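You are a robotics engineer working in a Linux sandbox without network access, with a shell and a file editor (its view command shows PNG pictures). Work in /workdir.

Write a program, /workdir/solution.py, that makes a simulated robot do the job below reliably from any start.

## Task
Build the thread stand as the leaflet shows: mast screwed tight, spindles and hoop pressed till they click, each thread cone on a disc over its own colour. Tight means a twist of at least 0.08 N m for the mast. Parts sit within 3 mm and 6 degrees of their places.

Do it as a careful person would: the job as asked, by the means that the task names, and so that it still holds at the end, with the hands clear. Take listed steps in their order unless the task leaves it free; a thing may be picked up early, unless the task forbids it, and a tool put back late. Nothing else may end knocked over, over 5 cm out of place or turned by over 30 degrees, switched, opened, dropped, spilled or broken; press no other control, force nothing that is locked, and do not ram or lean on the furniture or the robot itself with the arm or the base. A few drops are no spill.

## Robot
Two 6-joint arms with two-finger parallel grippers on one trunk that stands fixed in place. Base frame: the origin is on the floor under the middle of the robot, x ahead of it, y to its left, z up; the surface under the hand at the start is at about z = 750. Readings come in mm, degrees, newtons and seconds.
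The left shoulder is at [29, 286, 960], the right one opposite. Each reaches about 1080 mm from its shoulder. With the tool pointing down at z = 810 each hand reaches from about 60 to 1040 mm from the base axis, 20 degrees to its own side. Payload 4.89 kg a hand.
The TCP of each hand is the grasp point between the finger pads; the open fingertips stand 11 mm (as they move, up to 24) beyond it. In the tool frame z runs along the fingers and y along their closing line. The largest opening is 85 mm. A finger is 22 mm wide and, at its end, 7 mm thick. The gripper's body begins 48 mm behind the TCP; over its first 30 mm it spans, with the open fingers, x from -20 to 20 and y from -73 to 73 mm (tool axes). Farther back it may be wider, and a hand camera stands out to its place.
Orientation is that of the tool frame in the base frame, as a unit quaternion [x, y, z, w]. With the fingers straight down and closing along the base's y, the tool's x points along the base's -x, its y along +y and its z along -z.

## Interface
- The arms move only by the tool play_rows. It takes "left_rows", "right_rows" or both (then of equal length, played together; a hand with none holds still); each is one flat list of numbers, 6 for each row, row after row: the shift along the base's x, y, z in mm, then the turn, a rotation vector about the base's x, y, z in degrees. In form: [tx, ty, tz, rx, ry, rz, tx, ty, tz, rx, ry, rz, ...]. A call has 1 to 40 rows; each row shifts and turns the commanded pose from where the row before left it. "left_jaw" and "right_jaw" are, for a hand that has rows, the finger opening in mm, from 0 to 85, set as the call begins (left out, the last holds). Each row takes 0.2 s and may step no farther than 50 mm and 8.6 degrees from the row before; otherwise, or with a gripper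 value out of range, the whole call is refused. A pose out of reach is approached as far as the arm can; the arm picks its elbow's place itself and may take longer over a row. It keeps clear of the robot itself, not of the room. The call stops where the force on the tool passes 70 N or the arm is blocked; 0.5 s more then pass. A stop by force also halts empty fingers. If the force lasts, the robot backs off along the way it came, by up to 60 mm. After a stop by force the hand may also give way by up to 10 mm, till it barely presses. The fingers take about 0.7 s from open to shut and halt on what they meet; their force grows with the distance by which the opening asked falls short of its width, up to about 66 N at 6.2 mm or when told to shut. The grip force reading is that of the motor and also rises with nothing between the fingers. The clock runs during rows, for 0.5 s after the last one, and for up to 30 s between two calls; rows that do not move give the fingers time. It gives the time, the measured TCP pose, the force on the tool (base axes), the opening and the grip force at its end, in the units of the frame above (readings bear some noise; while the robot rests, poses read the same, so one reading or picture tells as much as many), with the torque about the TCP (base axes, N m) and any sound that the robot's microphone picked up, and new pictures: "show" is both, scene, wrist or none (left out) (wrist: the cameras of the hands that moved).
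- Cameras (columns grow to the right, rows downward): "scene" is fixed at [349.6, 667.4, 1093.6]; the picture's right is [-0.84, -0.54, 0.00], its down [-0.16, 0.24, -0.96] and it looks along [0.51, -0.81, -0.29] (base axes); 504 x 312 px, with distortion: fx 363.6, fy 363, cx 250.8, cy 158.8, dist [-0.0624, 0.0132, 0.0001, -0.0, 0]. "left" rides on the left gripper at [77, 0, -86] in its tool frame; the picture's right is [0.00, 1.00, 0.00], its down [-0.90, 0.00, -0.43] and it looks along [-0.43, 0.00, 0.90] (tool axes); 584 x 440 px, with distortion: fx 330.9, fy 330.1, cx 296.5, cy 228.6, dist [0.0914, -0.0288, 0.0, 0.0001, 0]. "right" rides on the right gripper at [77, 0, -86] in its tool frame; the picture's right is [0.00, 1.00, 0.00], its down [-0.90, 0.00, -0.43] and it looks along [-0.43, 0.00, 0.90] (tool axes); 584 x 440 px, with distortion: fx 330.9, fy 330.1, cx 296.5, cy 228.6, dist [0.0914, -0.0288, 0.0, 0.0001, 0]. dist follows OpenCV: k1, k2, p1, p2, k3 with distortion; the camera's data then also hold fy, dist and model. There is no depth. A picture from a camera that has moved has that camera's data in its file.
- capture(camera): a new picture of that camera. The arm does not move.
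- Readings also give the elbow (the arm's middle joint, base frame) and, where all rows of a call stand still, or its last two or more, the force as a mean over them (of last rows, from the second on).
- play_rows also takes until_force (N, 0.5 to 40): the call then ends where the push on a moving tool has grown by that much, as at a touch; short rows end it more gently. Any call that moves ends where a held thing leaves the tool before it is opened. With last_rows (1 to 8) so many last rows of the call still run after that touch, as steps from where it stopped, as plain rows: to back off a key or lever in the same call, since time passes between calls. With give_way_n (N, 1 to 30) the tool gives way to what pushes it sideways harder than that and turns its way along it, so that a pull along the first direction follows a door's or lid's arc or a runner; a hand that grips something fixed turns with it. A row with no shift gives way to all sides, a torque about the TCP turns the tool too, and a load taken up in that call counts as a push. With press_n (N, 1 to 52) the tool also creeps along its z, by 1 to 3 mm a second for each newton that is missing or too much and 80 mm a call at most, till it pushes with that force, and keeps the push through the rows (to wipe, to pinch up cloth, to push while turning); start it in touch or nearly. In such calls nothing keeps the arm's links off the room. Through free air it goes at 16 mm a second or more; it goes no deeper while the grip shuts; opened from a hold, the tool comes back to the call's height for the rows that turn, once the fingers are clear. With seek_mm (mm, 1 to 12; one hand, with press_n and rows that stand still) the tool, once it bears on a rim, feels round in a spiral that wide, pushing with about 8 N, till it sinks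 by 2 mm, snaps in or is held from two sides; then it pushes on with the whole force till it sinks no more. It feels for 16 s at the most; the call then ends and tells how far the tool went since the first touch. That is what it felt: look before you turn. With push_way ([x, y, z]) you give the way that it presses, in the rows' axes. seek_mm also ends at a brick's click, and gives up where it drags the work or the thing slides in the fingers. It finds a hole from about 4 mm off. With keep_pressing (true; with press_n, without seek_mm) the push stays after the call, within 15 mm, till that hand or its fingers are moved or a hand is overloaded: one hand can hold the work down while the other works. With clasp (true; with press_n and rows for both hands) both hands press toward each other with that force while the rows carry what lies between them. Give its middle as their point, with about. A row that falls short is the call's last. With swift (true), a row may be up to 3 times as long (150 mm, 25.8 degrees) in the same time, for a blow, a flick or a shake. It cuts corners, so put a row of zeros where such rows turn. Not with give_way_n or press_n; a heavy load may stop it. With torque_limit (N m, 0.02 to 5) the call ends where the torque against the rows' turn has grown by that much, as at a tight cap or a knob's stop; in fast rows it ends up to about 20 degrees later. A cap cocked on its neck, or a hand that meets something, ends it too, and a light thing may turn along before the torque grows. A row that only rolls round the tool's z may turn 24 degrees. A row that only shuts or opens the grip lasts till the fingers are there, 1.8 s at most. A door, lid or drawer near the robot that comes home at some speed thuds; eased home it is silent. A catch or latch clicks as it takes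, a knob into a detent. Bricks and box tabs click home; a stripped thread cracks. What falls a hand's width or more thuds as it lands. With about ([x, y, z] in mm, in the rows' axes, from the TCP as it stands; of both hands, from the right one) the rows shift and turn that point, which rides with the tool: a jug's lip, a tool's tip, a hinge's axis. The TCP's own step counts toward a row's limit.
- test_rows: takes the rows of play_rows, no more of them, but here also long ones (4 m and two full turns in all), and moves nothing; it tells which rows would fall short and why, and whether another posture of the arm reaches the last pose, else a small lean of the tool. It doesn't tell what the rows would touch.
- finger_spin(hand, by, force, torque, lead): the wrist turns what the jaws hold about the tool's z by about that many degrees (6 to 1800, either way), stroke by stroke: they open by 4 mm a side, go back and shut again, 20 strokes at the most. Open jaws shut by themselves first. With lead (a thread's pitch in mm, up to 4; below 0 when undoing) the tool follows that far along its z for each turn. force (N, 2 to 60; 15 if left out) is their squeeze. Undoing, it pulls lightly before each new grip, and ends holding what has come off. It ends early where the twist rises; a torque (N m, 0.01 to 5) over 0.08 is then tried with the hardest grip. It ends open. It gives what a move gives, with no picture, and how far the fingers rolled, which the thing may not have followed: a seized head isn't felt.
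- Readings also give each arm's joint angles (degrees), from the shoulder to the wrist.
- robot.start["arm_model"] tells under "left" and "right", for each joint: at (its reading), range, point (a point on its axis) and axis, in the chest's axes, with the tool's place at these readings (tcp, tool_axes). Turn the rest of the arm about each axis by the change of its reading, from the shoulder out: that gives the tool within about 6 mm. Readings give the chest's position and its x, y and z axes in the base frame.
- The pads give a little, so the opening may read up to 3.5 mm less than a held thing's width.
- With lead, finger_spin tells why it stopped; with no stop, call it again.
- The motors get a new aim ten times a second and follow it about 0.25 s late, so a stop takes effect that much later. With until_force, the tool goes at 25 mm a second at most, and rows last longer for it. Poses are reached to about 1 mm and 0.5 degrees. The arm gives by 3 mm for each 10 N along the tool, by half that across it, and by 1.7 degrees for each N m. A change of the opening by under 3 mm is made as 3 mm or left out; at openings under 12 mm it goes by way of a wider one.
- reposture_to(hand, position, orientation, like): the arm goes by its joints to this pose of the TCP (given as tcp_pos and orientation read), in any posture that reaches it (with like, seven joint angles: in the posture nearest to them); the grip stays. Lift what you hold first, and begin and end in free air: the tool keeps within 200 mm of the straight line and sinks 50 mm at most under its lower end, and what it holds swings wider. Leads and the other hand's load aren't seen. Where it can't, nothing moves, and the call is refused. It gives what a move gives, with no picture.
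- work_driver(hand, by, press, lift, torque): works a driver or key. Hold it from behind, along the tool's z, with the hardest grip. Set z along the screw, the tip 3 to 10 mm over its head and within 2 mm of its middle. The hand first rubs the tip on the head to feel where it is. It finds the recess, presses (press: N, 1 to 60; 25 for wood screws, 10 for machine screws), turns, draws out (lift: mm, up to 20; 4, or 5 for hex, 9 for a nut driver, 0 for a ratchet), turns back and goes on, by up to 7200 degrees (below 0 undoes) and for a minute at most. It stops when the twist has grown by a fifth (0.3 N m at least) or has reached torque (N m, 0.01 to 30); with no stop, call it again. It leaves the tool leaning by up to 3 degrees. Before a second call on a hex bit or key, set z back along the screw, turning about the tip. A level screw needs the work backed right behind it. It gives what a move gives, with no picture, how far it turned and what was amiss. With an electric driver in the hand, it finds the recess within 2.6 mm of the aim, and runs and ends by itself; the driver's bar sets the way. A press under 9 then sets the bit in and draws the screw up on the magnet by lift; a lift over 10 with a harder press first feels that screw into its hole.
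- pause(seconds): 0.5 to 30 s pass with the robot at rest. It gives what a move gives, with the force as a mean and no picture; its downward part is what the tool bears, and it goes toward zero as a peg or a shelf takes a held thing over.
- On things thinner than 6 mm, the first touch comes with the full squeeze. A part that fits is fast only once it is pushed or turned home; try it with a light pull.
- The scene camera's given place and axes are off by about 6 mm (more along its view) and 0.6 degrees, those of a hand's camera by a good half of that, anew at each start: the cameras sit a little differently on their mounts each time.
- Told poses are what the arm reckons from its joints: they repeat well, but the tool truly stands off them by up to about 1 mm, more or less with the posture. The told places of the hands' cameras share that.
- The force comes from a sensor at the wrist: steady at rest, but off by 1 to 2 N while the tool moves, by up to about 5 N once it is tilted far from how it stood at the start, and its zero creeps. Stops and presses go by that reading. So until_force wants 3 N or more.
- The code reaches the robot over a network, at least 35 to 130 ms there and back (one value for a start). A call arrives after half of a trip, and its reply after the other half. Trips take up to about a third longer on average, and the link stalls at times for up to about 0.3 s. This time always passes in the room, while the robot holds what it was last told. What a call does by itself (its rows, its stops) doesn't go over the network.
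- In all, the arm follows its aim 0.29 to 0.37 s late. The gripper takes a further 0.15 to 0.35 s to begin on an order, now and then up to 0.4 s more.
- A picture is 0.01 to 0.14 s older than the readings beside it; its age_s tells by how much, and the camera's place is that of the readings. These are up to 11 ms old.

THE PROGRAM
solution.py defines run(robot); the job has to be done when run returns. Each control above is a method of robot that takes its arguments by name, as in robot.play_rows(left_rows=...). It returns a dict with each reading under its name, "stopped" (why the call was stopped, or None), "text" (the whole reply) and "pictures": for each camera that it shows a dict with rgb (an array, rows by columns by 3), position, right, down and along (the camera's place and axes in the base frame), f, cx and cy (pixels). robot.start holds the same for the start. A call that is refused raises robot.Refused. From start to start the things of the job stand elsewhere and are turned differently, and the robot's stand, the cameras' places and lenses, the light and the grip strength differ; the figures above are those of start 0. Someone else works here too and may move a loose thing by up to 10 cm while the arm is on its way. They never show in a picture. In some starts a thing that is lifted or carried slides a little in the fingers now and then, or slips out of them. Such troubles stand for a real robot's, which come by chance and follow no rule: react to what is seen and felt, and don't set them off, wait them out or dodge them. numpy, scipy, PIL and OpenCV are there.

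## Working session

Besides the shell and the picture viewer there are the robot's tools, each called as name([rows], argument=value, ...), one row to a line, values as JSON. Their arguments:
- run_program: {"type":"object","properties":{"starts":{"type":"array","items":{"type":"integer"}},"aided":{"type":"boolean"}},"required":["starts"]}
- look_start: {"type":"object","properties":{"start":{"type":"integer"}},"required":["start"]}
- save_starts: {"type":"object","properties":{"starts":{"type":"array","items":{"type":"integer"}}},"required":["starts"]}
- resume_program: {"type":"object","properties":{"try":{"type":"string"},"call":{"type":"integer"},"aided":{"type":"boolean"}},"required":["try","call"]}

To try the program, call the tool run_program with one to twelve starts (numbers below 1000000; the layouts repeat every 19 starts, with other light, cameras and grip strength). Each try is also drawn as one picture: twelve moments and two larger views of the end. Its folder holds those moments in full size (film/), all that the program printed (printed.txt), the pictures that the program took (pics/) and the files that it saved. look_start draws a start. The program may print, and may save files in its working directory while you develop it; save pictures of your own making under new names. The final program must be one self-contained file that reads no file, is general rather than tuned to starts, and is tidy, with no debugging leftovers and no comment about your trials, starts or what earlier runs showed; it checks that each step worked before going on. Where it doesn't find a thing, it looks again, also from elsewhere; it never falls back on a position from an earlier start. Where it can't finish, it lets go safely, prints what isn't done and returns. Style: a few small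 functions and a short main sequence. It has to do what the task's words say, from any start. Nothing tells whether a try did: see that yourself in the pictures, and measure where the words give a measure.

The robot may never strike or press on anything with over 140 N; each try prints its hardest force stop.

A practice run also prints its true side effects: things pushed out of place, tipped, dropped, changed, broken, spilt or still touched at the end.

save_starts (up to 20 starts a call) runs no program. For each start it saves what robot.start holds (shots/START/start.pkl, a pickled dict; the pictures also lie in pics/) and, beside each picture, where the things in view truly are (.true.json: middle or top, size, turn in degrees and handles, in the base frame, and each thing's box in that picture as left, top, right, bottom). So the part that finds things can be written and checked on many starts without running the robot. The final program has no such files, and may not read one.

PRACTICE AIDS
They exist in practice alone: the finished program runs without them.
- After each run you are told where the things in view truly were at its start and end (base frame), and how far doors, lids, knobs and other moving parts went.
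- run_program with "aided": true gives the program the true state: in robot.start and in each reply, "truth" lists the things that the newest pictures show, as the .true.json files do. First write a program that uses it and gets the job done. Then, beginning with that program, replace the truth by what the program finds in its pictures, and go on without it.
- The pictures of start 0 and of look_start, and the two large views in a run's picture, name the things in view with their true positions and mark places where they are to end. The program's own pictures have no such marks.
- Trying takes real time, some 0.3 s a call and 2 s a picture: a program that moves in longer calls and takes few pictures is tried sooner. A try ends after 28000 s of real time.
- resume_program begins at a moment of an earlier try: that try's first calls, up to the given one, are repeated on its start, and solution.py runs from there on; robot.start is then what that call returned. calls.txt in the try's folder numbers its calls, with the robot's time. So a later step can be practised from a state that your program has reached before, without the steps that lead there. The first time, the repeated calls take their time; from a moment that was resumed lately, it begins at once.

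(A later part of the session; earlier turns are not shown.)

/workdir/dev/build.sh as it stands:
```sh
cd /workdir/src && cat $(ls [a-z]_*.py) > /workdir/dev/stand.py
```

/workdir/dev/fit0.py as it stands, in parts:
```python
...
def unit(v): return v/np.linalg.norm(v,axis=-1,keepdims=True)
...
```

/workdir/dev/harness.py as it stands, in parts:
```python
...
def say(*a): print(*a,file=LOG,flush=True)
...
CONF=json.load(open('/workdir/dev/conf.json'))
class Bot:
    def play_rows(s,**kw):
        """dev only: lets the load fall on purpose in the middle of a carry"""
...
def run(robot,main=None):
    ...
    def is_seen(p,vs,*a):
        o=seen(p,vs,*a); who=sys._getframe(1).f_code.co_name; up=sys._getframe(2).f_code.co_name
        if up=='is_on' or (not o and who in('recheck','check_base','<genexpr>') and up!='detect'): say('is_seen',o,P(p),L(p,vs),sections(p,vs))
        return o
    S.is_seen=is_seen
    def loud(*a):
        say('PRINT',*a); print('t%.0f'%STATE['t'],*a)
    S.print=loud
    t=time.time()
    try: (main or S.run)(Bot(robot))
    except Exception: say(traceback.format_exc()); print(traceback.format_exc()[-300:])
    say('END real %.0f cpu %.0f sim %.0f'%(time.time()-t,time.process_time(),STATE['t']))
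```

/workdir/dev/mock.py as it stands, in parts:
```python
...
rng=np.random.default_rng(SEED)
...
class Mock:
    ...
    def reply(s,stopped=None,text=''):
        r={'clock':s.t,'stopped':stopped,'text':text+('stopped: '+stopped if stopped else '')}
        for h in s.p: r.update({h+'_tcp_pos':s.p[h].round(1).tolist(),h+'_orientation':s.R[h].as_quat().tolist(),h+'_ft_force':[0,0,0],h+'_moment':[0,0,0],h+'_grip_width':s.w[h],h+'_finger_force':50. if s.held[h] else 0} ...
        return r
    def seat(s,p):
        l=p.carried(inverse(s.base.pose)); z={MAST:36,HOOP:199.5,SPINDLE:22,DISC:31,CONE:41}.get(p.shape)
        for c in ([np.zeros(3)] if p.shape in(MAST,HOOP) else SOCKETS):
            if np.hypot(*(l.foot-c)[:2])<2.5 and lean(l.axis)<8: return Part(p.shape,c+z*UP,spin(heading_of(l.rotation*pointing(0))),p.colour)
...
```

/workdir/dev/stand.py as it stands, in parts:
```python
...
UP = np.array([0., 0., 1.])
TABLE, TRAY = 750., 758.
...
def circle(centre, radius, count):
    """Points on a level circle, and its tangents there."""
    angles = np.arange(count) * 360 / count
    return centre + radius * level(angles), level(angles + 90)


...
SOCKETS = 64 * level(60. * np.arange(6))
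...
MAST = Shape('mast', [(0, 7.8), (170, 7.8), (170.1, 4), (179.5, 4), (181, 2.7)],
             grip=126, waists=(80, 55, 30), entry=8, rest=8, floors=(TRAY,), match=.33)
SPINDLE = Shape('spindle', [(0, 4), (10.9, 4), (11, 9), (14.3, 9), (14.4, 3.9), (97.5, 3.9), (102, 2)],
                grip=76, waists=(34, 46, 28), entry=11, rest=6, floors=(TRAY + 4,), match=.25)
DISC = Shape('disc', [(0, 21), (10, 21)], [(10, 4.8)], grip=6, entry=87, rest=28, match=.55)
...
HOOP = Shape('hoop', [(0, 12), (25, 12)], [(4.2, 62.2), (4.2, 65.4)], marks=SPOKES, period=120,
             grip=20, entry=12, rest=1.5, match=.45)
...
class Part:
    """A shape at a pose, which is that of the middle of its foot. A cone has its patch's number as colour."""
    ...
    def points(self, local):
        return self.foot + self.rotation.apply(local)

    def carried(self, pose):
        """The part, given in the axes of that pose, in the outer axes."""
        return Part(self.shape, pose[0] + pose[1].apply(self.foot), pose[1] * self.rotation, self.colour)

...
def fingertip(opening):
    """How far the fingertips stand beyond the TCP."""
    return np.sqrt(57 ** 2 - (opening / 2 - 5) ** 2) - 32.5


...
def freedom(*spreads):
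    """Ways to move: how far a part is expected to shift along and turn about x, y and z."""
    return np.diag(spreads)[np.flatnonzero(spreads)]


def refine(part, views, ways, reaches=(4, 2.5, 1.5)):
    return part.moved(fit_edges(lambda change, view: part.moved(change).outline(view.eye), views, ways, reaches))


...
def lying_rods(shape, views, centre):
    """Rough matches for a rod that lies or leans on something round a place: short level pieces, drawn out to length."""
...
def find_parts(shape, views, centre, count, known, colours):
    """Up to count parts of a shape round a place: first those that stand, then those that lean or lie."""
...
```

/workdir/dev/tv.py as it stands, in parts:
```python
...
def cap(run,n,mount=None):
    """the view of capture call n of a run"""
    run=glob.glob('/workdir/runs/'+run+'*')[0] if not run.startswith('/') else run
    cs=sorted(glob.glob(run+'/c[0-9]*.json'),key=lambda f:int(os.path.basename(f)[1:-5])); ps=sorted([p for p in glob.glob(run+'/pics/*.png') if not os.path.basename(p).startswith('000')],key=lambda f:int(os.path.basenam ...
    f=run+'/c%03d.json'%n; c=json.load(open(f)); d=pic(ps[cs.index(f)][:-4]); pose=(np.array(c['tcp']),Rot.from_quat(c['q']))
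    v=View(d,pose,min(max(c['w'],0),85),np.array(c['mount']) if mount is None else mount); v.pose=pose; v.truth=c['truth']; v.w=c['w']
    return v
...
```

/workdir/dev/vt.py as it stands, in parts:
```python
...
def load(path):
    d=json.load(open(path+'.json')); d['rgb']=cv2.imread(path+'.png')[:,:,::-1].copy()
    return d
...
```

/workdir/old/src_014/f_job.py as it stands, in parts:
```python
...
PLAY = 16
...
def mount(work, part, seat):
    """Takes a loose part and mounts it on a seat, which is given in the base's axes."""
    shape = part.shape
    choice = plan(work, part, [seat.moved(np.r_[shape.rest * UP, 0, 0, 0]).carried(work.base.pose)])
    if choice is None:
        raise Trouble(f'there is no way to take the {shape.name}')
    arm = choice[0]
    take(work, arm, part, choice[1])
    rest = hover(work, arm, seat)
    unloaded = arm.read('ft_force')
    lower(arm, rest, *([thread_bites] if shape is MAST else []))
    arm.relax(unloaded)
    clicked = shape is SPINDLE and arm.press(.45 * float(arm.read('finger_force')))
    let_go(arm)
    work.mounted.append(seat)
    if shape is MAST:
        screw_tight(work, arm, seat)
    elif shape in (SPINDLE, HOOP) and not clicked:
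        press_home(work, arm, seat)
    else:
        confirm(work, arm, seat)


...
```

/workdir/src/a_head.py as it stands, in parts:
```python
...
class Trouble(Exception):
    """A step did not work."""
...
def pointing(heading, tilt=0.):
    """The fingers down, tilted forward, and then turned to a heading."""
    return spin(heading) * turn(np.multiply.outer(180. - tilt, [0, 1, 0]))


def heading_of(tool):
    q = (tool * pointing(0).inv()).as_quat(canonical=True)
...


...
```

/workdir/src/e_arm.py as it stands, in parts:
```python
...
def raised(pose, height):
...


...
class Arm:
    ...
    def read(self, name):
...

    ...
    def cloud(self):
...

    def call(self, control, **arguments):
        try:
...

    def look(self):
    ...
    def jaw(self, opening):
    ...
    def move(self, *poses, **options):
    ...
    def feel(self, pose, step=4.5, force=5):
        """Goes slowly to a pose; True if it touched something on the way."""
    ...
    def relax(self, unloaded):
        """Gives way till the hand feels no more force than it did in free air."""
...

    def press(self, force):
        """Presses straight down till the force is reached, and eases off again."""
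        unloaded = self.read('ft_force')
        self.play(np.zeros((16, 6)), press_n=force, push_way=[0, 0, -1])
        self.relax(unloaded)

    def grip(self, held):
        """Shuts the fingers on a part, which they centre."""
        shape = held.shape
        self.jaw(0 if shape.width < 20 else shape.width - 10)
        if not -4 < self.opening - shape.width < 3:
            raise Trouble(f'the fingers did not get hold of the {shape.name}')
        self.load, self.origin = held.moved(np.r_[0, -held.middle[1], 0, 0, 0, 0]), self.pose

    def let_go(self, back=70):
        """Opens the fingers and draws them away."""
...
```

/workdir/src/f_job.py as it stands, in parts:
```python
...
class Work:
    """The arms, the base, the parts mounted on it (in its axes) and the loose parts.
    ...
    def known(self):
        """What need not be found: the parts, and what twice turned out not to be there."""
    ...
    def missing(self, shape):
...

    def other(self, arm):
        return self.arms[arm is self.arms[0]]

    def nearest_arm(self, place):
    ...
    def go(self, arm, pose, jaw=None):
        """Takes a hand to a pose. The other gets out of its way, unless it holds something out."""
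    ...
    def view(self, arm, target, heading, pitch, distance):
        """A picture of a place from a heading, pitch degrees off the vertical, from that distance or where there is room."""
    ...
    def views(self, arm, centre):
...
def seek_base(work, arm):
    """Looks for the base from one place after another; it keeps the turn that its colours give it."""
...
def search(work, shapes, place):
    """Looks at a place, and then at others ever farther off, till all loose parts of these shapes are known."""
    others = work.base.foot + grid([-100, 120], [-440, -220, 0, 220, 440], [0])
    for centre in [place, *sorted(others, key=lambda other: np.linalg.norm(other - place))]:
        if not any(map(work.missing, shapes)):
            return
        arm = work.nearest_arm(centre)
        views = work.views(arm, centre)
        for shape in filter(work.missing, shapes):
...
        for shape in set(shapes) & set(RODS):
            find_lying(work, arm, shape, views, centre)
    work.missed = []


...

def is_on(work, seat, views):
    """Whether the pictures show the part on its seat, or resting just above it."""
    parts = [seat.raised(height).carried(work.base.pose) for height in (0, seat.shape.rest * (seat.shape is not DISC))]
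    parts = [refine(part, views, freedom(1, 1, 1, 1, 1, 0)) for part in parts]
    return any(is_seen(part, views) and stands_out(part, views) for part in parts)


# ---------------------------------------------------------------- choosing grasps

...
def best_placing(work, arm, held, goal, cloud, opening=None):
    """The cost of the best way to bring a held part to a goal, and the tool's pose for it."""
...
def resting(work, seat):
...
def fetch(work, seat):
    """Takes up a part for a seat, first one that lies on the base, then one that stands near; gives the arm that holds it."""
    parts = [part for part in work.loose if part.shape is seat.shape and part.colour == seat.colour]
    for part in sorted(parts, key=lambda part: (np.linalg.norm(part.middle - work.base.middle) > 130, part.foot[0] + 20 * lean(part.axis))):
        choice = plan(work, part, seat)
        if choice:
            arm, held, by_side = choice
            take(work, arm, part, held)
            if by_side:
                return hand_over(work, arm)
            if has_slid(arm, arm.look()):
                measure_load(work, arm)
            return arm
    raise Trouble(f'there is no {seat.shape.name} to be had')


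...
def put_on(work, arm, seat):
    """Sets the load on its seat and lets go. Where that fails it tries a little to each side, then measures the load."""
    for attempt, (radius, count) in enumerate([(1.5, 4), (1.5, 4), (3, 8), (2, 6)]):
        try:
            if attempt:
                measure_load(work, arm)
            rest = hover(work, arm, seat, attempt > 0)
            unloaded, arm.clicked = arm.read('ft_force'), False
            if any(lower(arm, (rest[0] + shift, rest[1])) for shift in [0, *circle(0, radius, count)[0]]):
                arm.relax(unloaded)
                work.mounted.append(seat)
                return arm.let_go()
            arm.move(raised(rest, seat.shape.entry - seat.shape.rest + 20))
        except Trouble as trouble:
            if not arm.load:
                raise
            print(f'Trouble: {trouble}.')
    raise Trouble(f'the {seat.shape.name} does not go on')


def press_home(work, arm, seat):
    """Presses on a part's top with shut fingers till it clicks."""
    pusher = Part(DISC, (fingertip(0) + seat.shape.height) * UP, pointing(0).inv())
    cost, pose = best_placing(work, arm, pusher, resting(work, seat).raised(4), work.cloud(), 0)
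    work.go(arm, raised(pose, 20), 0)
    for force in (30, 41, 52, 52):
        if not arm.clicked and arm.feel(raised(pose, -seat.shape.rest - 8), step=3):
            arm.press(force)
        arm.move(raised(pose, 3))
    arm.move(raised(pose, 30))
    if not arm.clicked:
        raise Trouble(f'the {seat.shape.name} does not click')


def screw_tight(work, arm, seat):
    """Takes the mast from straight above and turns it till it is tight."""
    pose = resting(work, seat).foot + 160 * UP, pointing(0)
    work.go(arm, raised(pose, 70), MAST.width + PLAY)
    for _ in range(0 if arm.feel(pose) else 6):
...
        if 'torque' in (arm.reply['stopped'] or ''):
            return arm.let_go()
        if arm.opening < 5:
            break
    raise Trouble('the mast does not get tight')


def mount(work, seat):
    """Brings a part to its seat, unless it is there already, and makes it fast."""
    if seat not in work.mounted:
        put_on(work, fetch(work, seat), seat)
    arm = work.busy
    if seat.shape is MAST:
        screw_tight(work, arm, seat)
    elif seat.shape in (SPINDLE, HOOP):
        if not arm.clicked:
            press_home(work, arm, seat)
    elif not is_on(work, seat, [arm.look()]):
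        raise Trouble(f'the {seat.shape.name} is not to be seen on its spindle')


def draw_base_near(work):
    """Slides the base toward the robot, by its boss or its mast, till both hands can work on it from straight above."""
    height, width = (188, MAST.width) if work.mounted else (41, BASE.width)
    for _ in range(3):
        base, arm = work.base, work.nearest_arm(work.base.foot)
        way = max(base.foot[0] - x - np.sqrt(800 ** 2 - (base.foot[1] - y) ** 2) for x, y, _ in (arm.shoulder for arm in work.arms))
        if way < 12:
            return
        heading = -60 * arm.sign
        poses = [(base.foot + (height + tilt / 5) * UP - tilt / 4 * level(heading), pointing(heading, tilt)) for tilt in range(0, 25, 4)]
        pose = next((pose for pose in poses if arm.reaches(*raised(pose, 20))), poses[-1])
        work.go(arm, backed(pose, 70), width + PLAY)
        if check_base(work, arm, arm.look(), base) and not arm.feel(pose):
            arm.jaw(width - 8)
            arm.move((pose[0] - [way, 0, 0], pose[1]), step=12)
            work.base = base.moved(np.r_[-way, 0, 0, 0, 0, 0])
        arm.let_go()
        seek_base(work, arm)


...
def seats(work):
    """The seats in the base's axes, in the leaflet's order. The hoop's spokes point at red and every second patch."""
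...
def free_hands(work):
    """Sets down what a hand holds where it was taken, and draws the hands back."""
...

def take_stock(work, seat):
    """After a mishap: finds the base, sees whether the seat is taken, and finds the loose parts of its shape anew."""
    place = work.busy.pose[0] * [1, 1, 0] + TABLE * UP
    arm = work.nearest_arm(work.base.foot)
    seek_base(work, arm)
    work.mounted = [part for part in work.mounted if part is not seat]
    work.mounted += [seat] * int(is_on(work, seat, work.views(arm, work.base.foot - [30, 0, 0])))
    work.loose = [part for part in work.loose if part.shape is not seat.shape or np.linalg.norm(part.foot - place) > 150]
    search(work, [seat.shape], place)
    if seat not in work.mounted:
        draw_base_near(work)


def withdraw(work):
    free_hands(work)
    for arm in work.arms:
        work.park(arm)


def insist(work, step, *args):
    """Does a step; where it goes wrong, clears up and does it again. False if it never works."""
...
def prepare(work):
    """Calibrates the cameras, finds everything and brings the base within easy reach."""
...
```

```bash
cd /workdir; dev/v '019_start69' 'does not click' 0 0 70 130 | grep -v "jaw=85" | cut -c1-200 | head -40
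```

```text
PRINT Trouble: the spindle does not click.
 #405 t1149 r rows=6 jaw=16.0 [572.5 35.5 931.9] h-1 l0 F [-0.2 -0.3 -0.2] w 15.9 0.1 
 #406 t1151 r rows=6 [571.7 36.0 1002.0] h-1 l0 F [-0.4 -0.3 -0.3] w 15.9 0.1 
 #407 t1156 r rows=21 [500.8 -421.0 1079.6] h-0 l1 F [0.5 -0.2 -0.2] w 15.9 0.0 
#409 check_base True base[631.7 11.1 750.0] l0 h-21 err[0.7 -0.9 0.0] m0.83 
#415 is_seen True spindle[573.4 34.2 766.0] l0 h-21 err[-46.7 -40.7 -0.0] m0.31 [0.39, 0.06, 0.35]
is_on True 
plan spindle[721.2 -250.1 762.0] l0 h-0 err[30.2 -239.1 -4.0] -> right held [-0.0 0.0 88.5] t0 
 #416 t1177 l rows=21 [499.2 420.2 1079.6] h0 l0 F [1.5 0.0 0.5] w 85.2 0.0 
 #417 t1182 r rows=17 jaw=23.8 [721.3 -249.7 920.8] h44 l0 F [-0.2 -0.6 0.0] w 24.0 0.1 
#418 recheck spindle[721.2 -249.2 762.0] l0 h-0 err[30.2 -238.2 -4.0] d[0.0 0.9] m0.57 
 #419 t1186 r uf=5 rows=20 [720.6 -249.2 851.0] h44 l0 F [0.1 -0.5 0.3] w 24.0 0.1 
#420 recheck spindle[721.4 -249.1 762.0] l0 h-0 err[30.4 -238.1 -4.0] d[0.2 0.1] m0.61 
 #421 t1189 r rows=6 jaw=0.0 [720.7 -249.2 851.0] h44 l0 F [-0.2 -0.5 0.1] w 8.1 56.4 
 #422 t1191 r rows=5 [720.7 -249.2 894.9] h44 l0 F [0.0 0.0 -0.7] w 8.1 55.5 
#423 fit_load n1 gain 0.00 d[-0.3 -0.0 -0.5] sw-0.2 [0.73, 0.33, 0.69] spindle[721.4 -248.6 806.4] l0 h0 err[30.3 -237.7 40.4] (0.8s)
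 #424 t1196 r rows=17 [581.0 -29.0 886.1] h-7 l0 F [-0.3 -0.1 -0.1] w 8.1 55.8 
#425 fit_load n1 gain -0.08 d[15.4 1.0 2.1] sw10.8 [0.65, 0.26, 0.64] spindle[566.2 -25.8 795.0] l11 h-51 err[-44.2 -102.2 28.1] (0.8s)
check_base True base[632.1 12.4 750.0] l0 h-21 err[1.1 0.4 0.0] m0.75 
hover rest [581.8 -27.8 861.0] (1.1s)
 #426 t1199 r rows=6 [581.8 -27.6 872.2] h-7 l0 F [0.0 0.2 0.0] w 8.1 55.4 
 #427 t1201 r uf=5 rows=8 [582.2 -28.2 861.2] h-7 l1 F [0.3 -0.9 -3.9] w 8.1 55.6 ["row 6: touch; the commanded pose now lies on t
 #428 t1205 r press_n=25.0 rows=16 [582.9 -28.3 855.0] h-7 l0 F [-3.3 -5.3 24.5] w 8.1 55.5 ['heard: snap']
 #429 t1206 r rows=3 [582.4 -28.5 855.0] h-7 l1 F [2.2 -0.4 4.1] w 8.1 55.9 
 #430 t1208 r rows=3 [582.4 -28.4 855.0] h-7 l1 F [2.8 -1.5 0.2] w 8.1 55.3 
lower True 
 #431 t1210 r rows=6 jaw=23.8 [582.5 -28.5 855.0] h-7 l0 F [0.3 -0.5 -0.1] w 23.7 0.2 
 #432 t1212 r rows=6 [581.6 -28.4 925.8] h-7 l0 F [-0.4 -0.2 -0.7] w 23.7 0.0 
plan spindle[721.3 -200.0 762.0] l0 h0 err[30.3 -189.0 -4.0] -> right held [-0.0 0.0 88.5] t0 
 #433 t1216 r rows=16 jaw=23.8 [721.7 -199.5 920.1] h-3 l0 F [-0.2 -0.6 -0.5] w 23.7 0.0 
#434 recheck spindle[721.3 -199.6 762.0] l0 h0 err[30.3 -188.6 -4.0] d[0.0 0.4] m0.60 
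 #435 t1221 r uf=5 rows=20 [721.5 -199.7 851.1] h-3 l0 F [-0.5 -0.2 0.0] w 23.7 0.0 
#436 recheck spindle[721.2 -199.5 762.0] l0 h0 err[30.2 -188.5 -4.0] d[-0.1 0.0] m0.61 
 #437 t1224 r rows=6 jaw=0.0 [721.7 -199.8 851.2] h-3 l0 F [-0.3 -1.3 2.1] w 8.1 55.4 
 #438 t1225 r rows=5 [721.1 -199.7 894.8] h-3 l0 F [-0.5 0.2 -0.5] w 8.1 55.5 
#439 fit_load n1 gain 0.00 d[0.0 1.0 -0.5] sw0.0 [0.76, 0.41, 0.55] spindle[720.9 -199.2 806.2] l0 h0 err[29.9 -187.8 40.2] (0.9s)
 #440 t1229 r rows=10 [642.5 -51.1 886.1] h-34 l1 F [0.0 0.0 0.2] w 8.1 56.1 
#441 fit_load n1 gain 0.00 d[0.0 1.0 0.0] sw0.0 [0.67, 0.4, 0.47] spindle[643.0 -49.7 797.0] l0 h-31 err[-48.0 -38.8 31.0] (0.8s)
check_base True base[632.3 12.7 750.0] l0 h-21 err[1.3 0.7 0.0] m0.80 
hover rest [642.5 -50.8 861.1] (1.0s)
```

View /workdir/runs/019_start69/film.png

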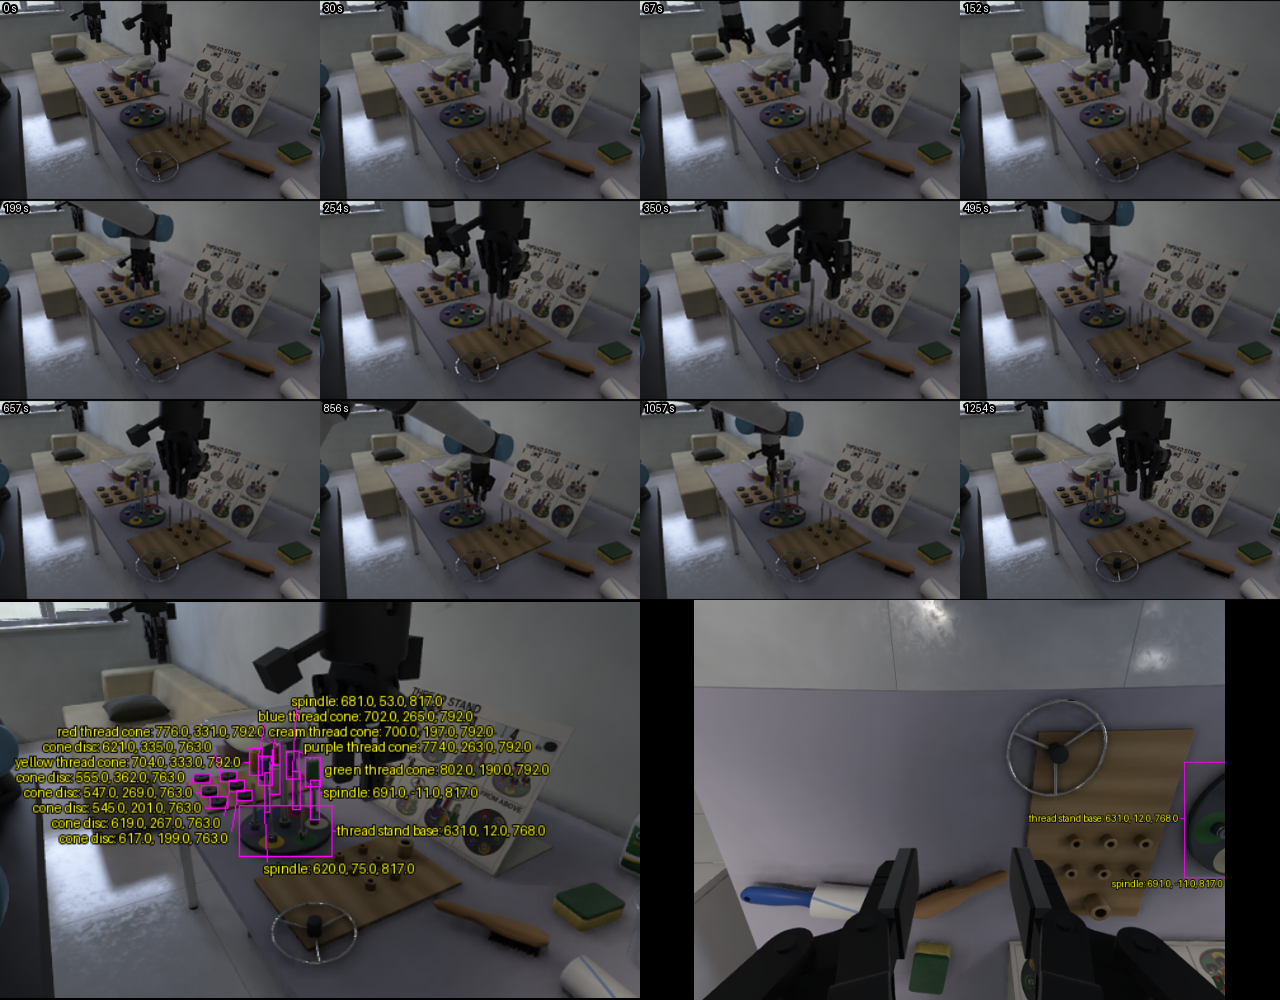

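```bash
cd /workdir; dev/v '019_start69' 'does not click' 0 125 0 140 | grep -v "jaw=85" | cut -c1-175 | head -64; grep -a -c snap runs/019_start69/log.txt; grep -a "snap" runs/019_start69/log.txt | sed 's/  */ /g' | cut -c1-150
```

```text
lower False 
 #303 t944 r rows=3 [621.0 76.2 885.1] h-36 l0 F [0.2 -0.2 -0.5] w 8.1 55.5 
 #304 t952 r rows=31 [687.1 -40.7 900.6] h85 l0 F [-0.1 -0.1 -0.1] w 8.1 55.8 
#305  #306 t954 r rows=6 [686.9 -40.7 931.9] h85 l0 F [0.3 -0.3 -1.0] w 8.1 56.2 
#307  #308 t956 r rows=6 [686.3 -40.3 961.5] h85 l0 F [0.6 -0.2 -0.6] w 8.1 55.3 
#309 fit_load n3 gain 0.00 d[2.0 -1.0 -1.0] sw1.5 [0.56, 0.5, 0.5] spindle[687.3 -41.9 873.3] l2 h0 err[1.3 2.6 -1.7] (4.7s)
 #310 t967 r rows=29 [621.2 76.4 884.5] h-36 l2 F [0.5 -1.1 -0.4] w 8.1 55.4 
#311 check_base True base[631.8 12.3 750.0] l0 h-21 err[0.8 0.3 0.0] m0.77 
hover rest [621.3 77.0 860.2] (0.6s)
 #312 t970 r rows=6 [621.8 77.3 870.9] h-36 l2 F [0.2 -0.1 -0.6] w 8.1 55.5 
 #313 t971 r uf=5 rows=8 [621.6 76.8 864.8] h-36 l2 F [-0.4 0.5 -0.4] w 8.1 55.5 ["row 5: touch; the commanded pose now lies on the row's li
 #314 t975 r press_n=25.0 rows=16 [621.9 76.9 864.8] h-36 l1 F [-2.9 -2.5 24.7] w 8.1 56.0 
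 #315 t977 r rows=3 [621.3 76.8 864.8] h-36 l2 F [1.3 -0.6 7.9] w 8.1 55.5 
 #316 t978 r rows=3 [621.2 76.6 864.8] h-36 l2 F [0.7 0.7 2.0] w 8.1 55.8 
 #317 t979 r rows=3 [622.6 78.6 864.9] h-36 l2 F [0.2 -0.4 -0.8] w 8.1 55.7 
 #318 t981 r rows=3 [619.8 73.9 864.2] h-36 l2 F [-0.3 -0.2 0.0] w 8.1 55.9 
 #319 t982 r rows=3 [621.3 76.3 864.2] h-36 l2 F [-0.1 -1.4 2.1] w 8.1 56.0 
is_caught False 
lower False 
 #320 t984 r rows=6 [622.6 76.8 871.0] h-36 l2 F [-0.4 -0.3 -1.0] w 8.1 56.2 
 #321 t986 r uf=5 rows=8 [622.8 76.6 864.8] h-36 l2 F [-0.5 -0.3 -0.2] w 8.1 55.6 ["row 5: touch; the commanded pose now lies on the row's l
 #322 t989 r press_n=25.0 rows=16 [623.5 77.4 864.6] h-36 l1 F [-4.5 -3.5 25.5] w 8.1 56.1 
 #323 t991 r rows=3 [622.6 76.6 864.5] h-36 l2 F [0.3 -1.7 6.3] w 8.1 55.3 
 #324 t992 r rows=3 [622.8 76.5 864.5] h-36 l2 F [0.1 -1.0 2.5] w 8.1 55.7 
 #325 t993 r rows=3 [624.1 78.7 864.7] h-36 l1 F [0.1 -0.1 0.1] w 8.1 56.1 
 #326 t995 r rows=3 [620.8 73.2 864.5] h-36 l1 F [-0.1 0.2 -0.2] w 8.1 56.0 
 #327 t996 r rows=3 [622.5 76.0 864.2] h-36 l2 F [0.1 -1.4 1.3] w 8.1 55.6 
is_caught False 
lower False 
 #328 t998 r rows=6 [621.6 78.6 870.1] h-36 l1 F [0.2 -0.2 -0.5] w 8.1 55.2 
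 #329 t1000 r uf=5 rows=8 [620.6 79.1 864.6] h-36 l1 F [0.9 -0.4 -0.3] w 8.1 55.7 ["row 5: touch; the commanded pose now lies on the row's l
 #330 t1004 r press_n=25.1 rows=16 [621.4 79.5 864.5] h-36 l1 F [-2.8 -2.3 25.0] w 8.1 55.9 
 #331 t1005 r rows=3 [621.0 79.2 864.5] h-36 l1 F [-0.1 0.5 7.5] w 8.1 54.8 
 #332 t1006 r rows=3 [620.7 78.6 864.7] h-36 l1 F [0.4 0.7 2.8] w 8.1 55.8 
 #333 t1008 r rows=3 [621.8 81.0 864.6] h-36 l1 F [0.1 -0.5 0.0] w 8.1 55.9 
 #334 t1009 r rows=3 [618.8 75.6 864.4] h-36 l1 F [0.6 0.1 -0.1] w 8.1 55.8 
 #335 t1010 r rows=3 [620.3 78.0 864.4] h-36 l1 F [0.4 -0.8 2.3] w 8.1 55.7 
is_caught False 
lower False 
 #336 t1012 r rows=6 [619.4 77.1 870.1] h-36 l2 F [0.3 0.3 -0.8] w 8.1 56.1 
 #337 t1014 r uf=5 rows=8 [619.6 77.2 864.7] h-36 l2 F [0.3 -0.2 0.3] w 8.1 55.4 ["row 5: touch; the commanded pose now lies on the row's li
 #338 t1018 r press_n=24.9 rows=16 [620.9 77.9 864.6] h-36 l1 F [-3.5 -3.1 24.8] w 8.1 55.8 
 #339 t1019 r rows=3 [620.1 77.6 864.4] h-36 l2 F [1.6 -0.9 6.8] w 8.1 55.8 
 #340 t1020 r rows=3 [620.1 77.3 864.4] h-36 l2 F [1.6 0.5 3.2] w 8.1 55.3 
 #341 t1022 r rows=3 [621.5 79.1 864.4] h-36 l1 F [-0.3 -1.2 1.7] w 8.1 55.6 
 #342 t1023 r rows=3 [617.7 75.0 864.5] h-36 l2 F [1.0 1.3 2.9] w 8.1 55.7 
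 #343 t1024 r rows=3 [619.4 76.2 864.5] h-36 l2 F [-1.5 -1.6 4.8] w 8.1 55.0 
is_caught False 
lower False 
 #344 t1026 r rows=6 [621.6 76.2 869.2] h-36 l2 F [0.1 0.0 -0.4] w 8.1 55.8 
 #345 t1028 r uf=5 rows=8 [621.6 76.0 864.5] h-36 l2 F [-0.4 -0.7 0.3] w 8.1 55.7 ["row 5: touch; the commanded pose now lies on the row's l
 #346 t1032 r press_n=25.1 rows=16 [622.2 75.9 863.5] h-36 l2 F [-4.2 -4.7 24.4] w 8.1 55.9 
 #347 t1033 r rows=3 [621.3 75.2 863.2] h-36 l2 F [-0.1 -2.3 9.5] w 8.1 55.4 
 #348 t1034 r rows=3 [621.2 74.7 861.2] h-36 l2 F [0.4 -3.0 0.6] w 8.1 56.1 
 #349 t1036 r rows=3 [622.1 75.5 861.8] h-36 l2 F [-2.1 -5.6 -0.4] w 8.1 55.7 
 #350 t1037 r rows=3 [619.5 72.9 862.8] h-36 l2 F [2.3 1.8 -0.3] w 8.1 55.7 
 #351 t1038 r rows=3 [620.8 74.4 861.9] h-36 l2 F [-0.3 -2.1 0.0] w 8.1 55.4 
is_caught True 
lower True 
 #352 t1041 r rows=6 jaw=23.8 [621.3 75.0 861.7] h-36 l2 F [-0.1 -0.1 -0.1] w 23.7 0.1 
 #353 t1043 r rows=6 [619.2 75.9 931.7] h-36 l2 F [0.1 0.0 0.1] w 23.7 0.2 
 #354 t1045 r rows=6 jaw=0.0 [621.5 75.5 922.0] h-31 l0 F [0.3 -0.4 0.2] w 0.0 45.0 
 #355 t1048 r uf=5 rows=14 [621.6 75.4 899.1] h-31 l0 F [0.1 0.1 -0.1] w 0.0 45.0 ["row 12: touch; the commanded pose now lies on the row's 
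 #356 t1052 r press_n=30 rows=16 [622.9 76.3 891.1] h-31 l1 F [0.2 -0.8 30.0] w 0.0 46.0 ['heard: snap']
5
 #155 t617 r play press_n=25.2 rows=16 [692.4 -10.2 855.3] h23 l0 F [-2.9 -4.3 24.4] Mz 0.01 w 8.1 55.6 ['heard: snap']
 #199 t714 l play press_n=52 rows=16 [684.1 48.7 892.2] h-1 l1 F [-3.1 -2.0 52.7] Mz 0.01 w 0.0 29.5 ['heard: snap']
 #356 t1052 r play press_n=30 rows=16 [622.9 76.3 891.1] h-31 l1 F [ 0.2 -0.8 30.0] Mz -0.01 w 0.0 46.0 ['heard: snap']
 #428 t1205 r play press_n=25.0 rows=16 [582.9 -28.3 855.0] h-7 l0 F [-3.3 -5.3 24.5] Mz 0.0 w 8.1 55.5 ['heard: snap']
 #444 t1238 r play press_n=24.9 rows=16 [642.6 -51.5 855.2] h-34 l0 F [-3.8 -5.7 23.4] Mz -0.02 w 8.1 55.5 ['heard: snap']
```

```bash
cd /workdir; sed -n '1,3p;381,386p' runs/019_start69/calls.txt | cut -c1-140; dev/v '019_start69' '#375 ' 0 16 0 150 | cut -c1-170
cat > solution.py <<'E'
import numpy as np
def run(robot):
    def show(tag,r):
        print(tag,r['right_tcp_pos'],r['right_ft_force'],r['right_moment'],[l[:60] for l in r['text'].split('\n') if 'heard' in l or 'stopped' in l]); return 'snap' in r['text']
    def play(rows,**k): return robot.play_rows(right_rows=np.ravel(rows).tolist(),**k)
    show('start',robot.start)
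    show('touch',play([[0,0,-3,0,0,0]]*12,until_force=5))
    for F in (30,30,45):
        show('press',play(np.zeros((12,6)),press_n=F,push_way=[0,0,-1],keep_pressing=True))
        for d in ([-1,0],[-1,0],[-1,0],[0,-1],[0,-1],[0,-1],[1,0],[1,0],[1,0],[0,1],[0,1],[0,1]):
            if show(str(d),play([[d[0]*.75,d[1]*.75,0,0,0,0]]*2+[[0]*6]*2,press_n=F,push_way=[0,0,-1],keep_pressing=True)): 
                play([[0,0,10,0,0,0]]*2); return
    play([[0,0,10,0,0,0]]*2)
E
```

```text
1 2.8 s play_rows
2 5.5 s play_rows
3 5.6 s capture
381 1101.3 s play_rows
382 1103.2 s play_rows
383 1105.8 s play_rows
384 1108.8 s play_rows
385 1112.8 s play_rows
386 1114.1 s play_rows
#365 recheck spindle[721.0 -149.4 762.0] l0 h0 err[30.0 -138.4 -4.0] d[0.2 0.8] m0.46 
 #366 t1072 r uf=5 rows=20 [720.7 -149.4 850.4] h-50 l0 F [0.2 -0.5 -0.3] w 24.0 0.0 
#367 recheck spindle[721.0 -149.7 762.0] l0 h0 err[30.0 -138.7 -4.0] d[0.0 -0.3] m0.59 
 #368 t1075 r rows=6 jaw=0.0 [720.5 -149.5 850.3] h-51 l0 F [-0.7 -0.6 -0.2] w 8.1 55.5 
 #369 t1076 r rows=5 [720.7 -149.3 895.4] h-51 l0 F [-0.2 -0.5 0.0] w 8.1 55.5 
#370 fit_load n1 gain 0.00 d[-0.7 1.5 -1.0] sw-0.5 [0.68, 0.31, 0.51] spindle[722.6 -149.2 808.0] l0 h-1 err[31.3 -137.9 42.0] (1.3s)
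 #371 t1082 r rows=18 [571.4 34.7 884.6] h29 l0 F [0.8 -0.6 -0.2] w 8.1 55.9 
#372 fit_load n1 gain 0.00 d[-1.0 0.0 -2.0] sw-0.8 [0.8, 0.42, 0.53] spindle[573.0 35.7 798.2] l1 h79 err[-47.8 -39.8 32.2] (1.5s)
check_base True base[632.0 12.0 750.0] l0 h-21 err[1.0 -0.0 0.0] m0.72 
hover rest [571.8 34.6 860.4] (2.0s)
 #373 t1086 r rows=6 [572.4 34.4 871.7] h29 l0 F [0.5 -0.4 0.2] w 8.1 55.3 
 #374 t1088 r uf=5 rows=8 [571.4 34.7 862.2] h29 l0 F [0.1 -0.5 -0.7] w 8.1 56.1 ["row 6: touch; the commanded pose now lies on the row's line, as far
 #375 t1092 r press_n=25.2 rows=16 [573.0 36.0 858.2] h29 l0 F [-1.3 -1.9 25.3] w 8.1 55.7 
```

resume_program(try="019_start69", call=383, aided=true)

```text
start 69: the program ran to its end; ended at 1116 s after 5 calls; force stops 0; side effects: none; picture: runs/020_start69/film.png
truly, at the start (base frame, mm): thread stand base middle [631.0, 12.0, 768.0], turned -81.0 degrees; cone disc middle [555.0, 362.0, 763.0], turned -7.0 degrees; purple thread cone middle [774.0, 263.0, 792.0], turned -91.0 degrees; cone disc middle [547.0, 269.0, 763.0], turned -91.0 degrees; yellow thread cone middle [704.0, 333.0, 792.0], turned -91.0 degrees; cone disc middle [545.0, 201.0, 763.0], turned -91.0 degrees; green thread cone middle [802.0, 190.0, 792.0], turned 9.0 degrees; cone disc middle [621.0, 335.0, 763.0], turned -91.0 degrees; cream thread cone middle [700.0, 197.0, 792.0], turned -91.0 degrees; cone disc middle [619.0, 267.0, 763.0], turned -91.0 degrees; red thread cone middle [776.0, 331.0, 792.0], turned -91.0 degrees; cone disc middle [617.0, 199.0, 763.0], turned -91.0 degrees; blue thread cone middle [702.0, 265.0, 792.0], turned -91.0 degrees; spindle middle [665.0, -150.0, 813.0], turned -90.0 degrees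; spindle middle [665.0, -200.0, 813.0], turned -90.0 degrees; spindle middle [665.0, -250.0, 813.0], turned -90.0 degrees
truly, at the end (base frame, mm): thread stand base middle [631.0, 12.0, 768.0], turned -81.0 degrees; cone disc middle [555.0, 362.0, 763.0], turned -7.0 degrees; purple thread cone middle [774.0, 263.0, 792.0], turned -91.0 degrees; cone disc middle [547.0, 269.0, 763.0], turned -91.0 degrees; yellow thread cone middle [704.0, 333.0, 792.0], turned -91.0 degrees; cone disc middle [545.0, 201.0, 763.0], turned -91.0 degrees; green thread cone middle [802.0, 190.0, 792.0], turned 9.0 degrees; cone disc middle [621.0, 335.0, 763.0], turned -91.0 degrees; cream thread cone middle [700.0, 197.0, 792.0], turned -91.0 degrees; cone disc middle [619.0, 267.0, 763.0], turned -91.0 degrees; red thread cone middle [776.0, 331.0, 792.0], turned -91.0 degrees; cone disc middle [617.0, 199.0, 763.0], turned -91.0 degrees; blue thread cone middle [702.0, 265.0, 792.0], turned -91.0 degrees; spindle middle [620.0, 75.0, 817.0], turned -175.0 degrees; spindle middle [691.0, -11.0, 817.0], turned -111.0 degrees; spindle middle [681.0, 53.0, 817.0], turned 162.0 degrees
start [571.8, 34.9, 922.1] [-0.2, -0.1, -0.1] [0.03, -0.04, -0.02] []
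touch [572.0, 35.1, 895.8] [0.5, 0.0, 0.8] [0.08, 0.0, -0.01] ['stopped in row 11 (right hand): the force on the tool change']
press [574.7, 36.3, 895.3] [0.3, 0.8, 29.8] [0.15, -0.18, -0.01] []
[-1, 0] [573.0, 35.9, 894.8] [0.9, 0.6, 28.2] [0.13, -0.09, -0.01] []
[-1, 0] [570.9, 36.9, 891.5] [-0.6, -1.2, 27.9] [0.08, 0.02, 0.02] ['heard: snap']
```

```bash
cd /workdir; cp dev/stub.py solution.py; mkdir -p old/src_019 && cp src/*.py old/src_019/; python3 - <<'E'
p='src/e_arm.py'; s=open(p).read()
a=s.index('    def press(self'); b=s.index('    def grip(self')
s=s[:a]+'''    def press(self, force, rock=0.):
        """Presses down with a force and eases off again. The arm yields outward, so it rocks round a point farther in."""
        unloaded, inward = self.read('ft_force'), 2 * unit((self.shoulder - self.pose[0]) * [1, 1, 0])
        path = np.vstack([np.outer(np.arange(-10, 7).clip(0) / 6, inward)] + [circle(inward, 1, 14)[0], np.zeros((2, 3))] * bool(rock))
        self.play(np.pad(np.diff(rock * path, axis=0), ((0, 0), (0, 3))), press_n=force, push_way=[0, 0, -1])
        self.relax(unloaded)

'''+s[b:]
open(p,'w').write(s)
p='src/f_job.py'; s=open(p).read()
a=s.index('def is_on'); b=s.index('# ---------------------------------------------------------------- choosing')
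s=s[:a]+s[b:]
s=s.replace('''    def other(self, arm):''','''    def has_clicked(self):
        return any(arm.clicked for arm in self.arms)

    def other(self, arm):''')
s=s.replace('''    parts = [part for part in work.loose if part.shape is seat.shape and part.colour == seat.colour]
''','''    for arm in work.arms:
        arm.clicked = False
    parts = [part for part in work.loose if part.shape is seat.shape and part.colour == seat.colour]
''')
s=s.replace("unloaded, arm.clicked = arm.read('ft_force'), False","unloaded = arm.read('ft_force')")
s=s.replace('''        except Trouble as trouble:
            if not arm.load:
                raise
''','''        except Trouble as trouble:
            if not arm.load:
                if seat not in work.mounted and np.hypot(*(arm.pose[0] - resting(work, seat).foot)[:2]) < 20:
                    work.mounted.append(seat)
                raise
''')
s=s.replace('''    """Sets the load on its seat and lets go. Where that fails it tries a little to each side, then measures the load."""''','''    """Sets the load on its seat and lets go. Where that fails it tries a little to each side, then measures the load.

    What slips out right over its seat counts as mounted until that is checked.
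    """''')
a=s.index('def press_home'); b=s.index('def draw_base_near')
s=s[:a]+'''def press_home(work, arm, seat):
    """Presses on a part's top with shut fingers, unless it has clicked, till it does; False if it is not there."""
    if work.has_clicked():
        return True
    pusher = Part(DISC, (fingertip(0) + seat.shape.height) * UP, pointing(0).inv())
    pose = best_placing(work, arm, pusher, resting(work, seat).raised(4), work.cloud(), 0)[1]
    work.go(arm, raised(pose, 20), 0)
    for force in (30, 41, 52, 52):
        if not arm.feel(raised(pose, -seat.shape.rest - 8), step=3):
            return False
        arm.press(force, rock=1.5)
        arm.move(raised(pose, 30 if arm.clicked else 3))
        if arm.clicked:
            return True
    raise Trouble(f'the {seat.shape.name} does not click')


def screw_tight(work, arm, seat):
    """Takes the mast from straight above and turns it till it is tight; False if it is not there."""
    pose = resting(work, seat).foot + 160 * UP, pointing(0)
    work.go(arm, raised(pose, 70), MAST.width + PLAY)
    if arm.feel(pose):
        raise Trouble('the hand met something on its way to the mast')
    arm.jaw(MAST.width - 8)
    if arm.opening < MAST.width - 5:
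        return False
    for _ in range(6):
        arm.reply = arm.call('finger_spin', hand=arm.side, by=1800, force=20, torque=.13, lead=1.25)
        if 'torque' in (arm.reply['stopped'] or ''):
            arm.let_go()
            return True
    raise Trouble('the mast does not get tight')


def is_on(work, arm, seat):
    """Whether a picture from here, or else pictures from all round, show the part on its seat."""
    def shows(views):
        return is_seen(refine(seat.carried(work.base.pose), views, freedom(1, 1, 1, 1, 1, 0)), views)

    return shows([arm.look()]) or shows(work.views(arm, work.base.foot - [30, 0, 0]))


def mount(work, seat):
    """Brings a part to its seat, unless it is there already, and makes sure of it."""
    if seat not in work.mounted:
        put_on(work, fetch(work, seat), seat)
    make_sure = {MAST: screw_tight, SPINDLE: press_home, HOOP: press_home}.get(seat.shape, is_on)
    if not make_sure(work, work.busy, seat):
        work.mounted.remove(seat)
        raise Trouble(f'the {seat.shape.name} is not on its seat')


'''+s[b:]
a=s.index('def take_stock'); b=s.index('def withdraw')
s=s[:a]+'''def take_stock(work, seat):
    """After a mishap: finds the base and, if the seat is still empty, the loose parts of its shape anew."""
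    place = work.busy.pose[0] * [1, 1, 0] + TABLE * UP
    seek_base(work, work.nearest_arm(work.base.foot))
    if seat not in work.mounted:
        work.loose = [part for part in work.loose if part.shape is not seat.shape or np.linalg.norm(part.foot - place) > 150]
        search(work, [seat.shape], place)
        draw_base_near(work)


'''+s[b:]
s=s.replace('''        views = work.views(arm, centre)
        for shape in filter(work.missing, shapes):
            work.loose += find_parts(shape, views, centre, work.missing(shape), work.known(), arm.colours)
''','''        views = work.views(arm, centre)
        for shape in filter(work.missing, shapes):
            sockets = [Part(SPINDLE, work.base.points(socket)) for socket in SOCKETS if shape is SPINDLE]
            work.loose += find_parts(shape, views, centre, work.missing(shape), work.known() + sockets, arm.colours)
''')
open(p,'w').write(s)
p='dev/harness.py'; s=open(p).read()
s=s.replace("if up=='is_on' or","if who=='shows' or")
s+='''
def dataset(robot):
    """drops rods on purpose round the base and takes pictures of them"""
    work=S.Work(robot); rng=robot.rng; S.prepare(work); seats=S.seats(work); notes=[]
    def drop(seat):
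        arm=S.fetch(work,seat); pose=S.best_placing(work,arm,arm.load,S.resting(work,seat),work.cloud())[1]
        t=rng.uniform(.25,.95); a=arm.pose; b=S.raised(pose,seat.shape.entry-seat.shape.rest+20); p=a[0]*(1-t)+b[0]*t; p[2]=max(a[0][2],b[0][2])+rng.uniform(0,25)
        if np.hypot(*(p-work.base.foot)[:2])<60 and work.mounted: p[2]+=100
        work.go(arm,(p,a[1])); w=arm.load.shape.width; arm.load=None
        arm.play([[*(S.unit(b[0]-a[0])*[15,15,0]),0,0,0]]*3,w+14); arm.move(S.raised(arm.pose,90)); return p
    def record(kind,centre):
        arm=work.nearest_arm(centre); n=STATE['n']; work.views(arm,centre); notes.append({'kind':kind,'centre':list(map(float,centre)),'from':n,'to':STATE['n'],'base':[*map(float,work.base.foot),float(S.heading_of(work.base.rotation*S.pointing(0)))]})
    def close(kind,m):
        arm=work.nearest_arm(m); n=STATE['n']
        for h,p in ((-70,30),(0,45),(0,8),(70,30)): work.view(arm,m,h,p,270)
        notes.append({'kind':kind,'centre':list(map(float,m)),'from':n,'to':STATE['n']})
    with_mast=rng.uniform()<.6
    if with_mast: S.insist(work,S.mount,seats[0])
    else:
        p=drop(seats[0]); record('mast',p*[1,1,0]+[0,0,750])
        for r in S.lying_rods(S.MAST,work.views(work.busy,p*[1,1,0]+[0,0,750]),p*[1,1,0]+[0,0,750])[:1]: close('mastclose',r.middle)
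    for k in rng.choice(6,3,replace=False):
        try: p=drop(seats[1+k]); record('far',p*[1,1,0]+[0,0,750])
        except S.Trouble as e: say('PRINT',e); S.free_hands(work)
    record('far',work.base.foot+[-60,-110,0]); record('far',work.base.foot+[-100,0,0])
    for t in [t for t in STATE['truth'] if t['name']=='spindle' and t['tilt']>20]: close('close',np.array(t['centre'])+rng.normal(0,5,3))
    json.dump(notes,open('notes.json','w'))
'''
s=s.replace("(main or S.run)(Bot(robot))","(main or globals().get(CONF.get('main','')) or S.run)(Bot(robot))")
open(p,'w').write(s)
p='dev/tv.py'; s=open(p).read()
s=s.replace("glob.glob(run+'/pics/*.png')","glob.glob(run.replace('/runs/','/keep/')+'/pics/*.png')")
open(p,'w').write(s)
E
cat > dev/keep <<'E'
#!/bin/sh
# keep RUNPREFIX: copies the pictures of these runs to /workdir/keep
for d in /workdir/runs/$1*; do n=$(basename $d); mkdir -p /workdir/keep/$n; cp -r $d/pics /workdir/keep/$n/; done; du -sh /workdir/keep
E
chmod +x dev/keep; sh dev/build.sh; df -h /workdir | tail -1; echo '{"main":"dataset"}' > dev/conf.json; timeout 500 dev/py dev/mock.py 8; tail -5 tmp/m8_-1_0/log.txt | cut -c1-200; cat tmp/m8_-1_0/notes.json | cut -c1-300
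```

```text
/dev/vda        252G  1.6G   80G   2% /
layout 8 -1 0 parts 20 mounted 0 FAIL sim 269 tight 7
  #144 t266 r play rows=14 jaw=85.0 [ 521.4  -36.0 1065.5] h-0 l7 F [0 0 0] Mz 0 w 85.0 0 
  #145 picture
  #146 t269 r play rows=14 jaw=85.0 [ 490.5 -122.4 1020.8] h45 l9 F [0 0 0] Mz 0 w 85.0 0 
  #147 picture
END real 27 cpu 27 sim 269
[{"kind": "mast", "centre": [746.3921316216321, -190.18115928938502, 750.0], "from": 75, "to": 81, "base": [646.9977451393254, -35.994138223561826, 750.0, 19.997119509650346]}, {"kind": "far", "centre": [698.7760226870259, -70.43246726749392, 750.0], "from": 97, "to": 103, "base": [646.9977451393254
```

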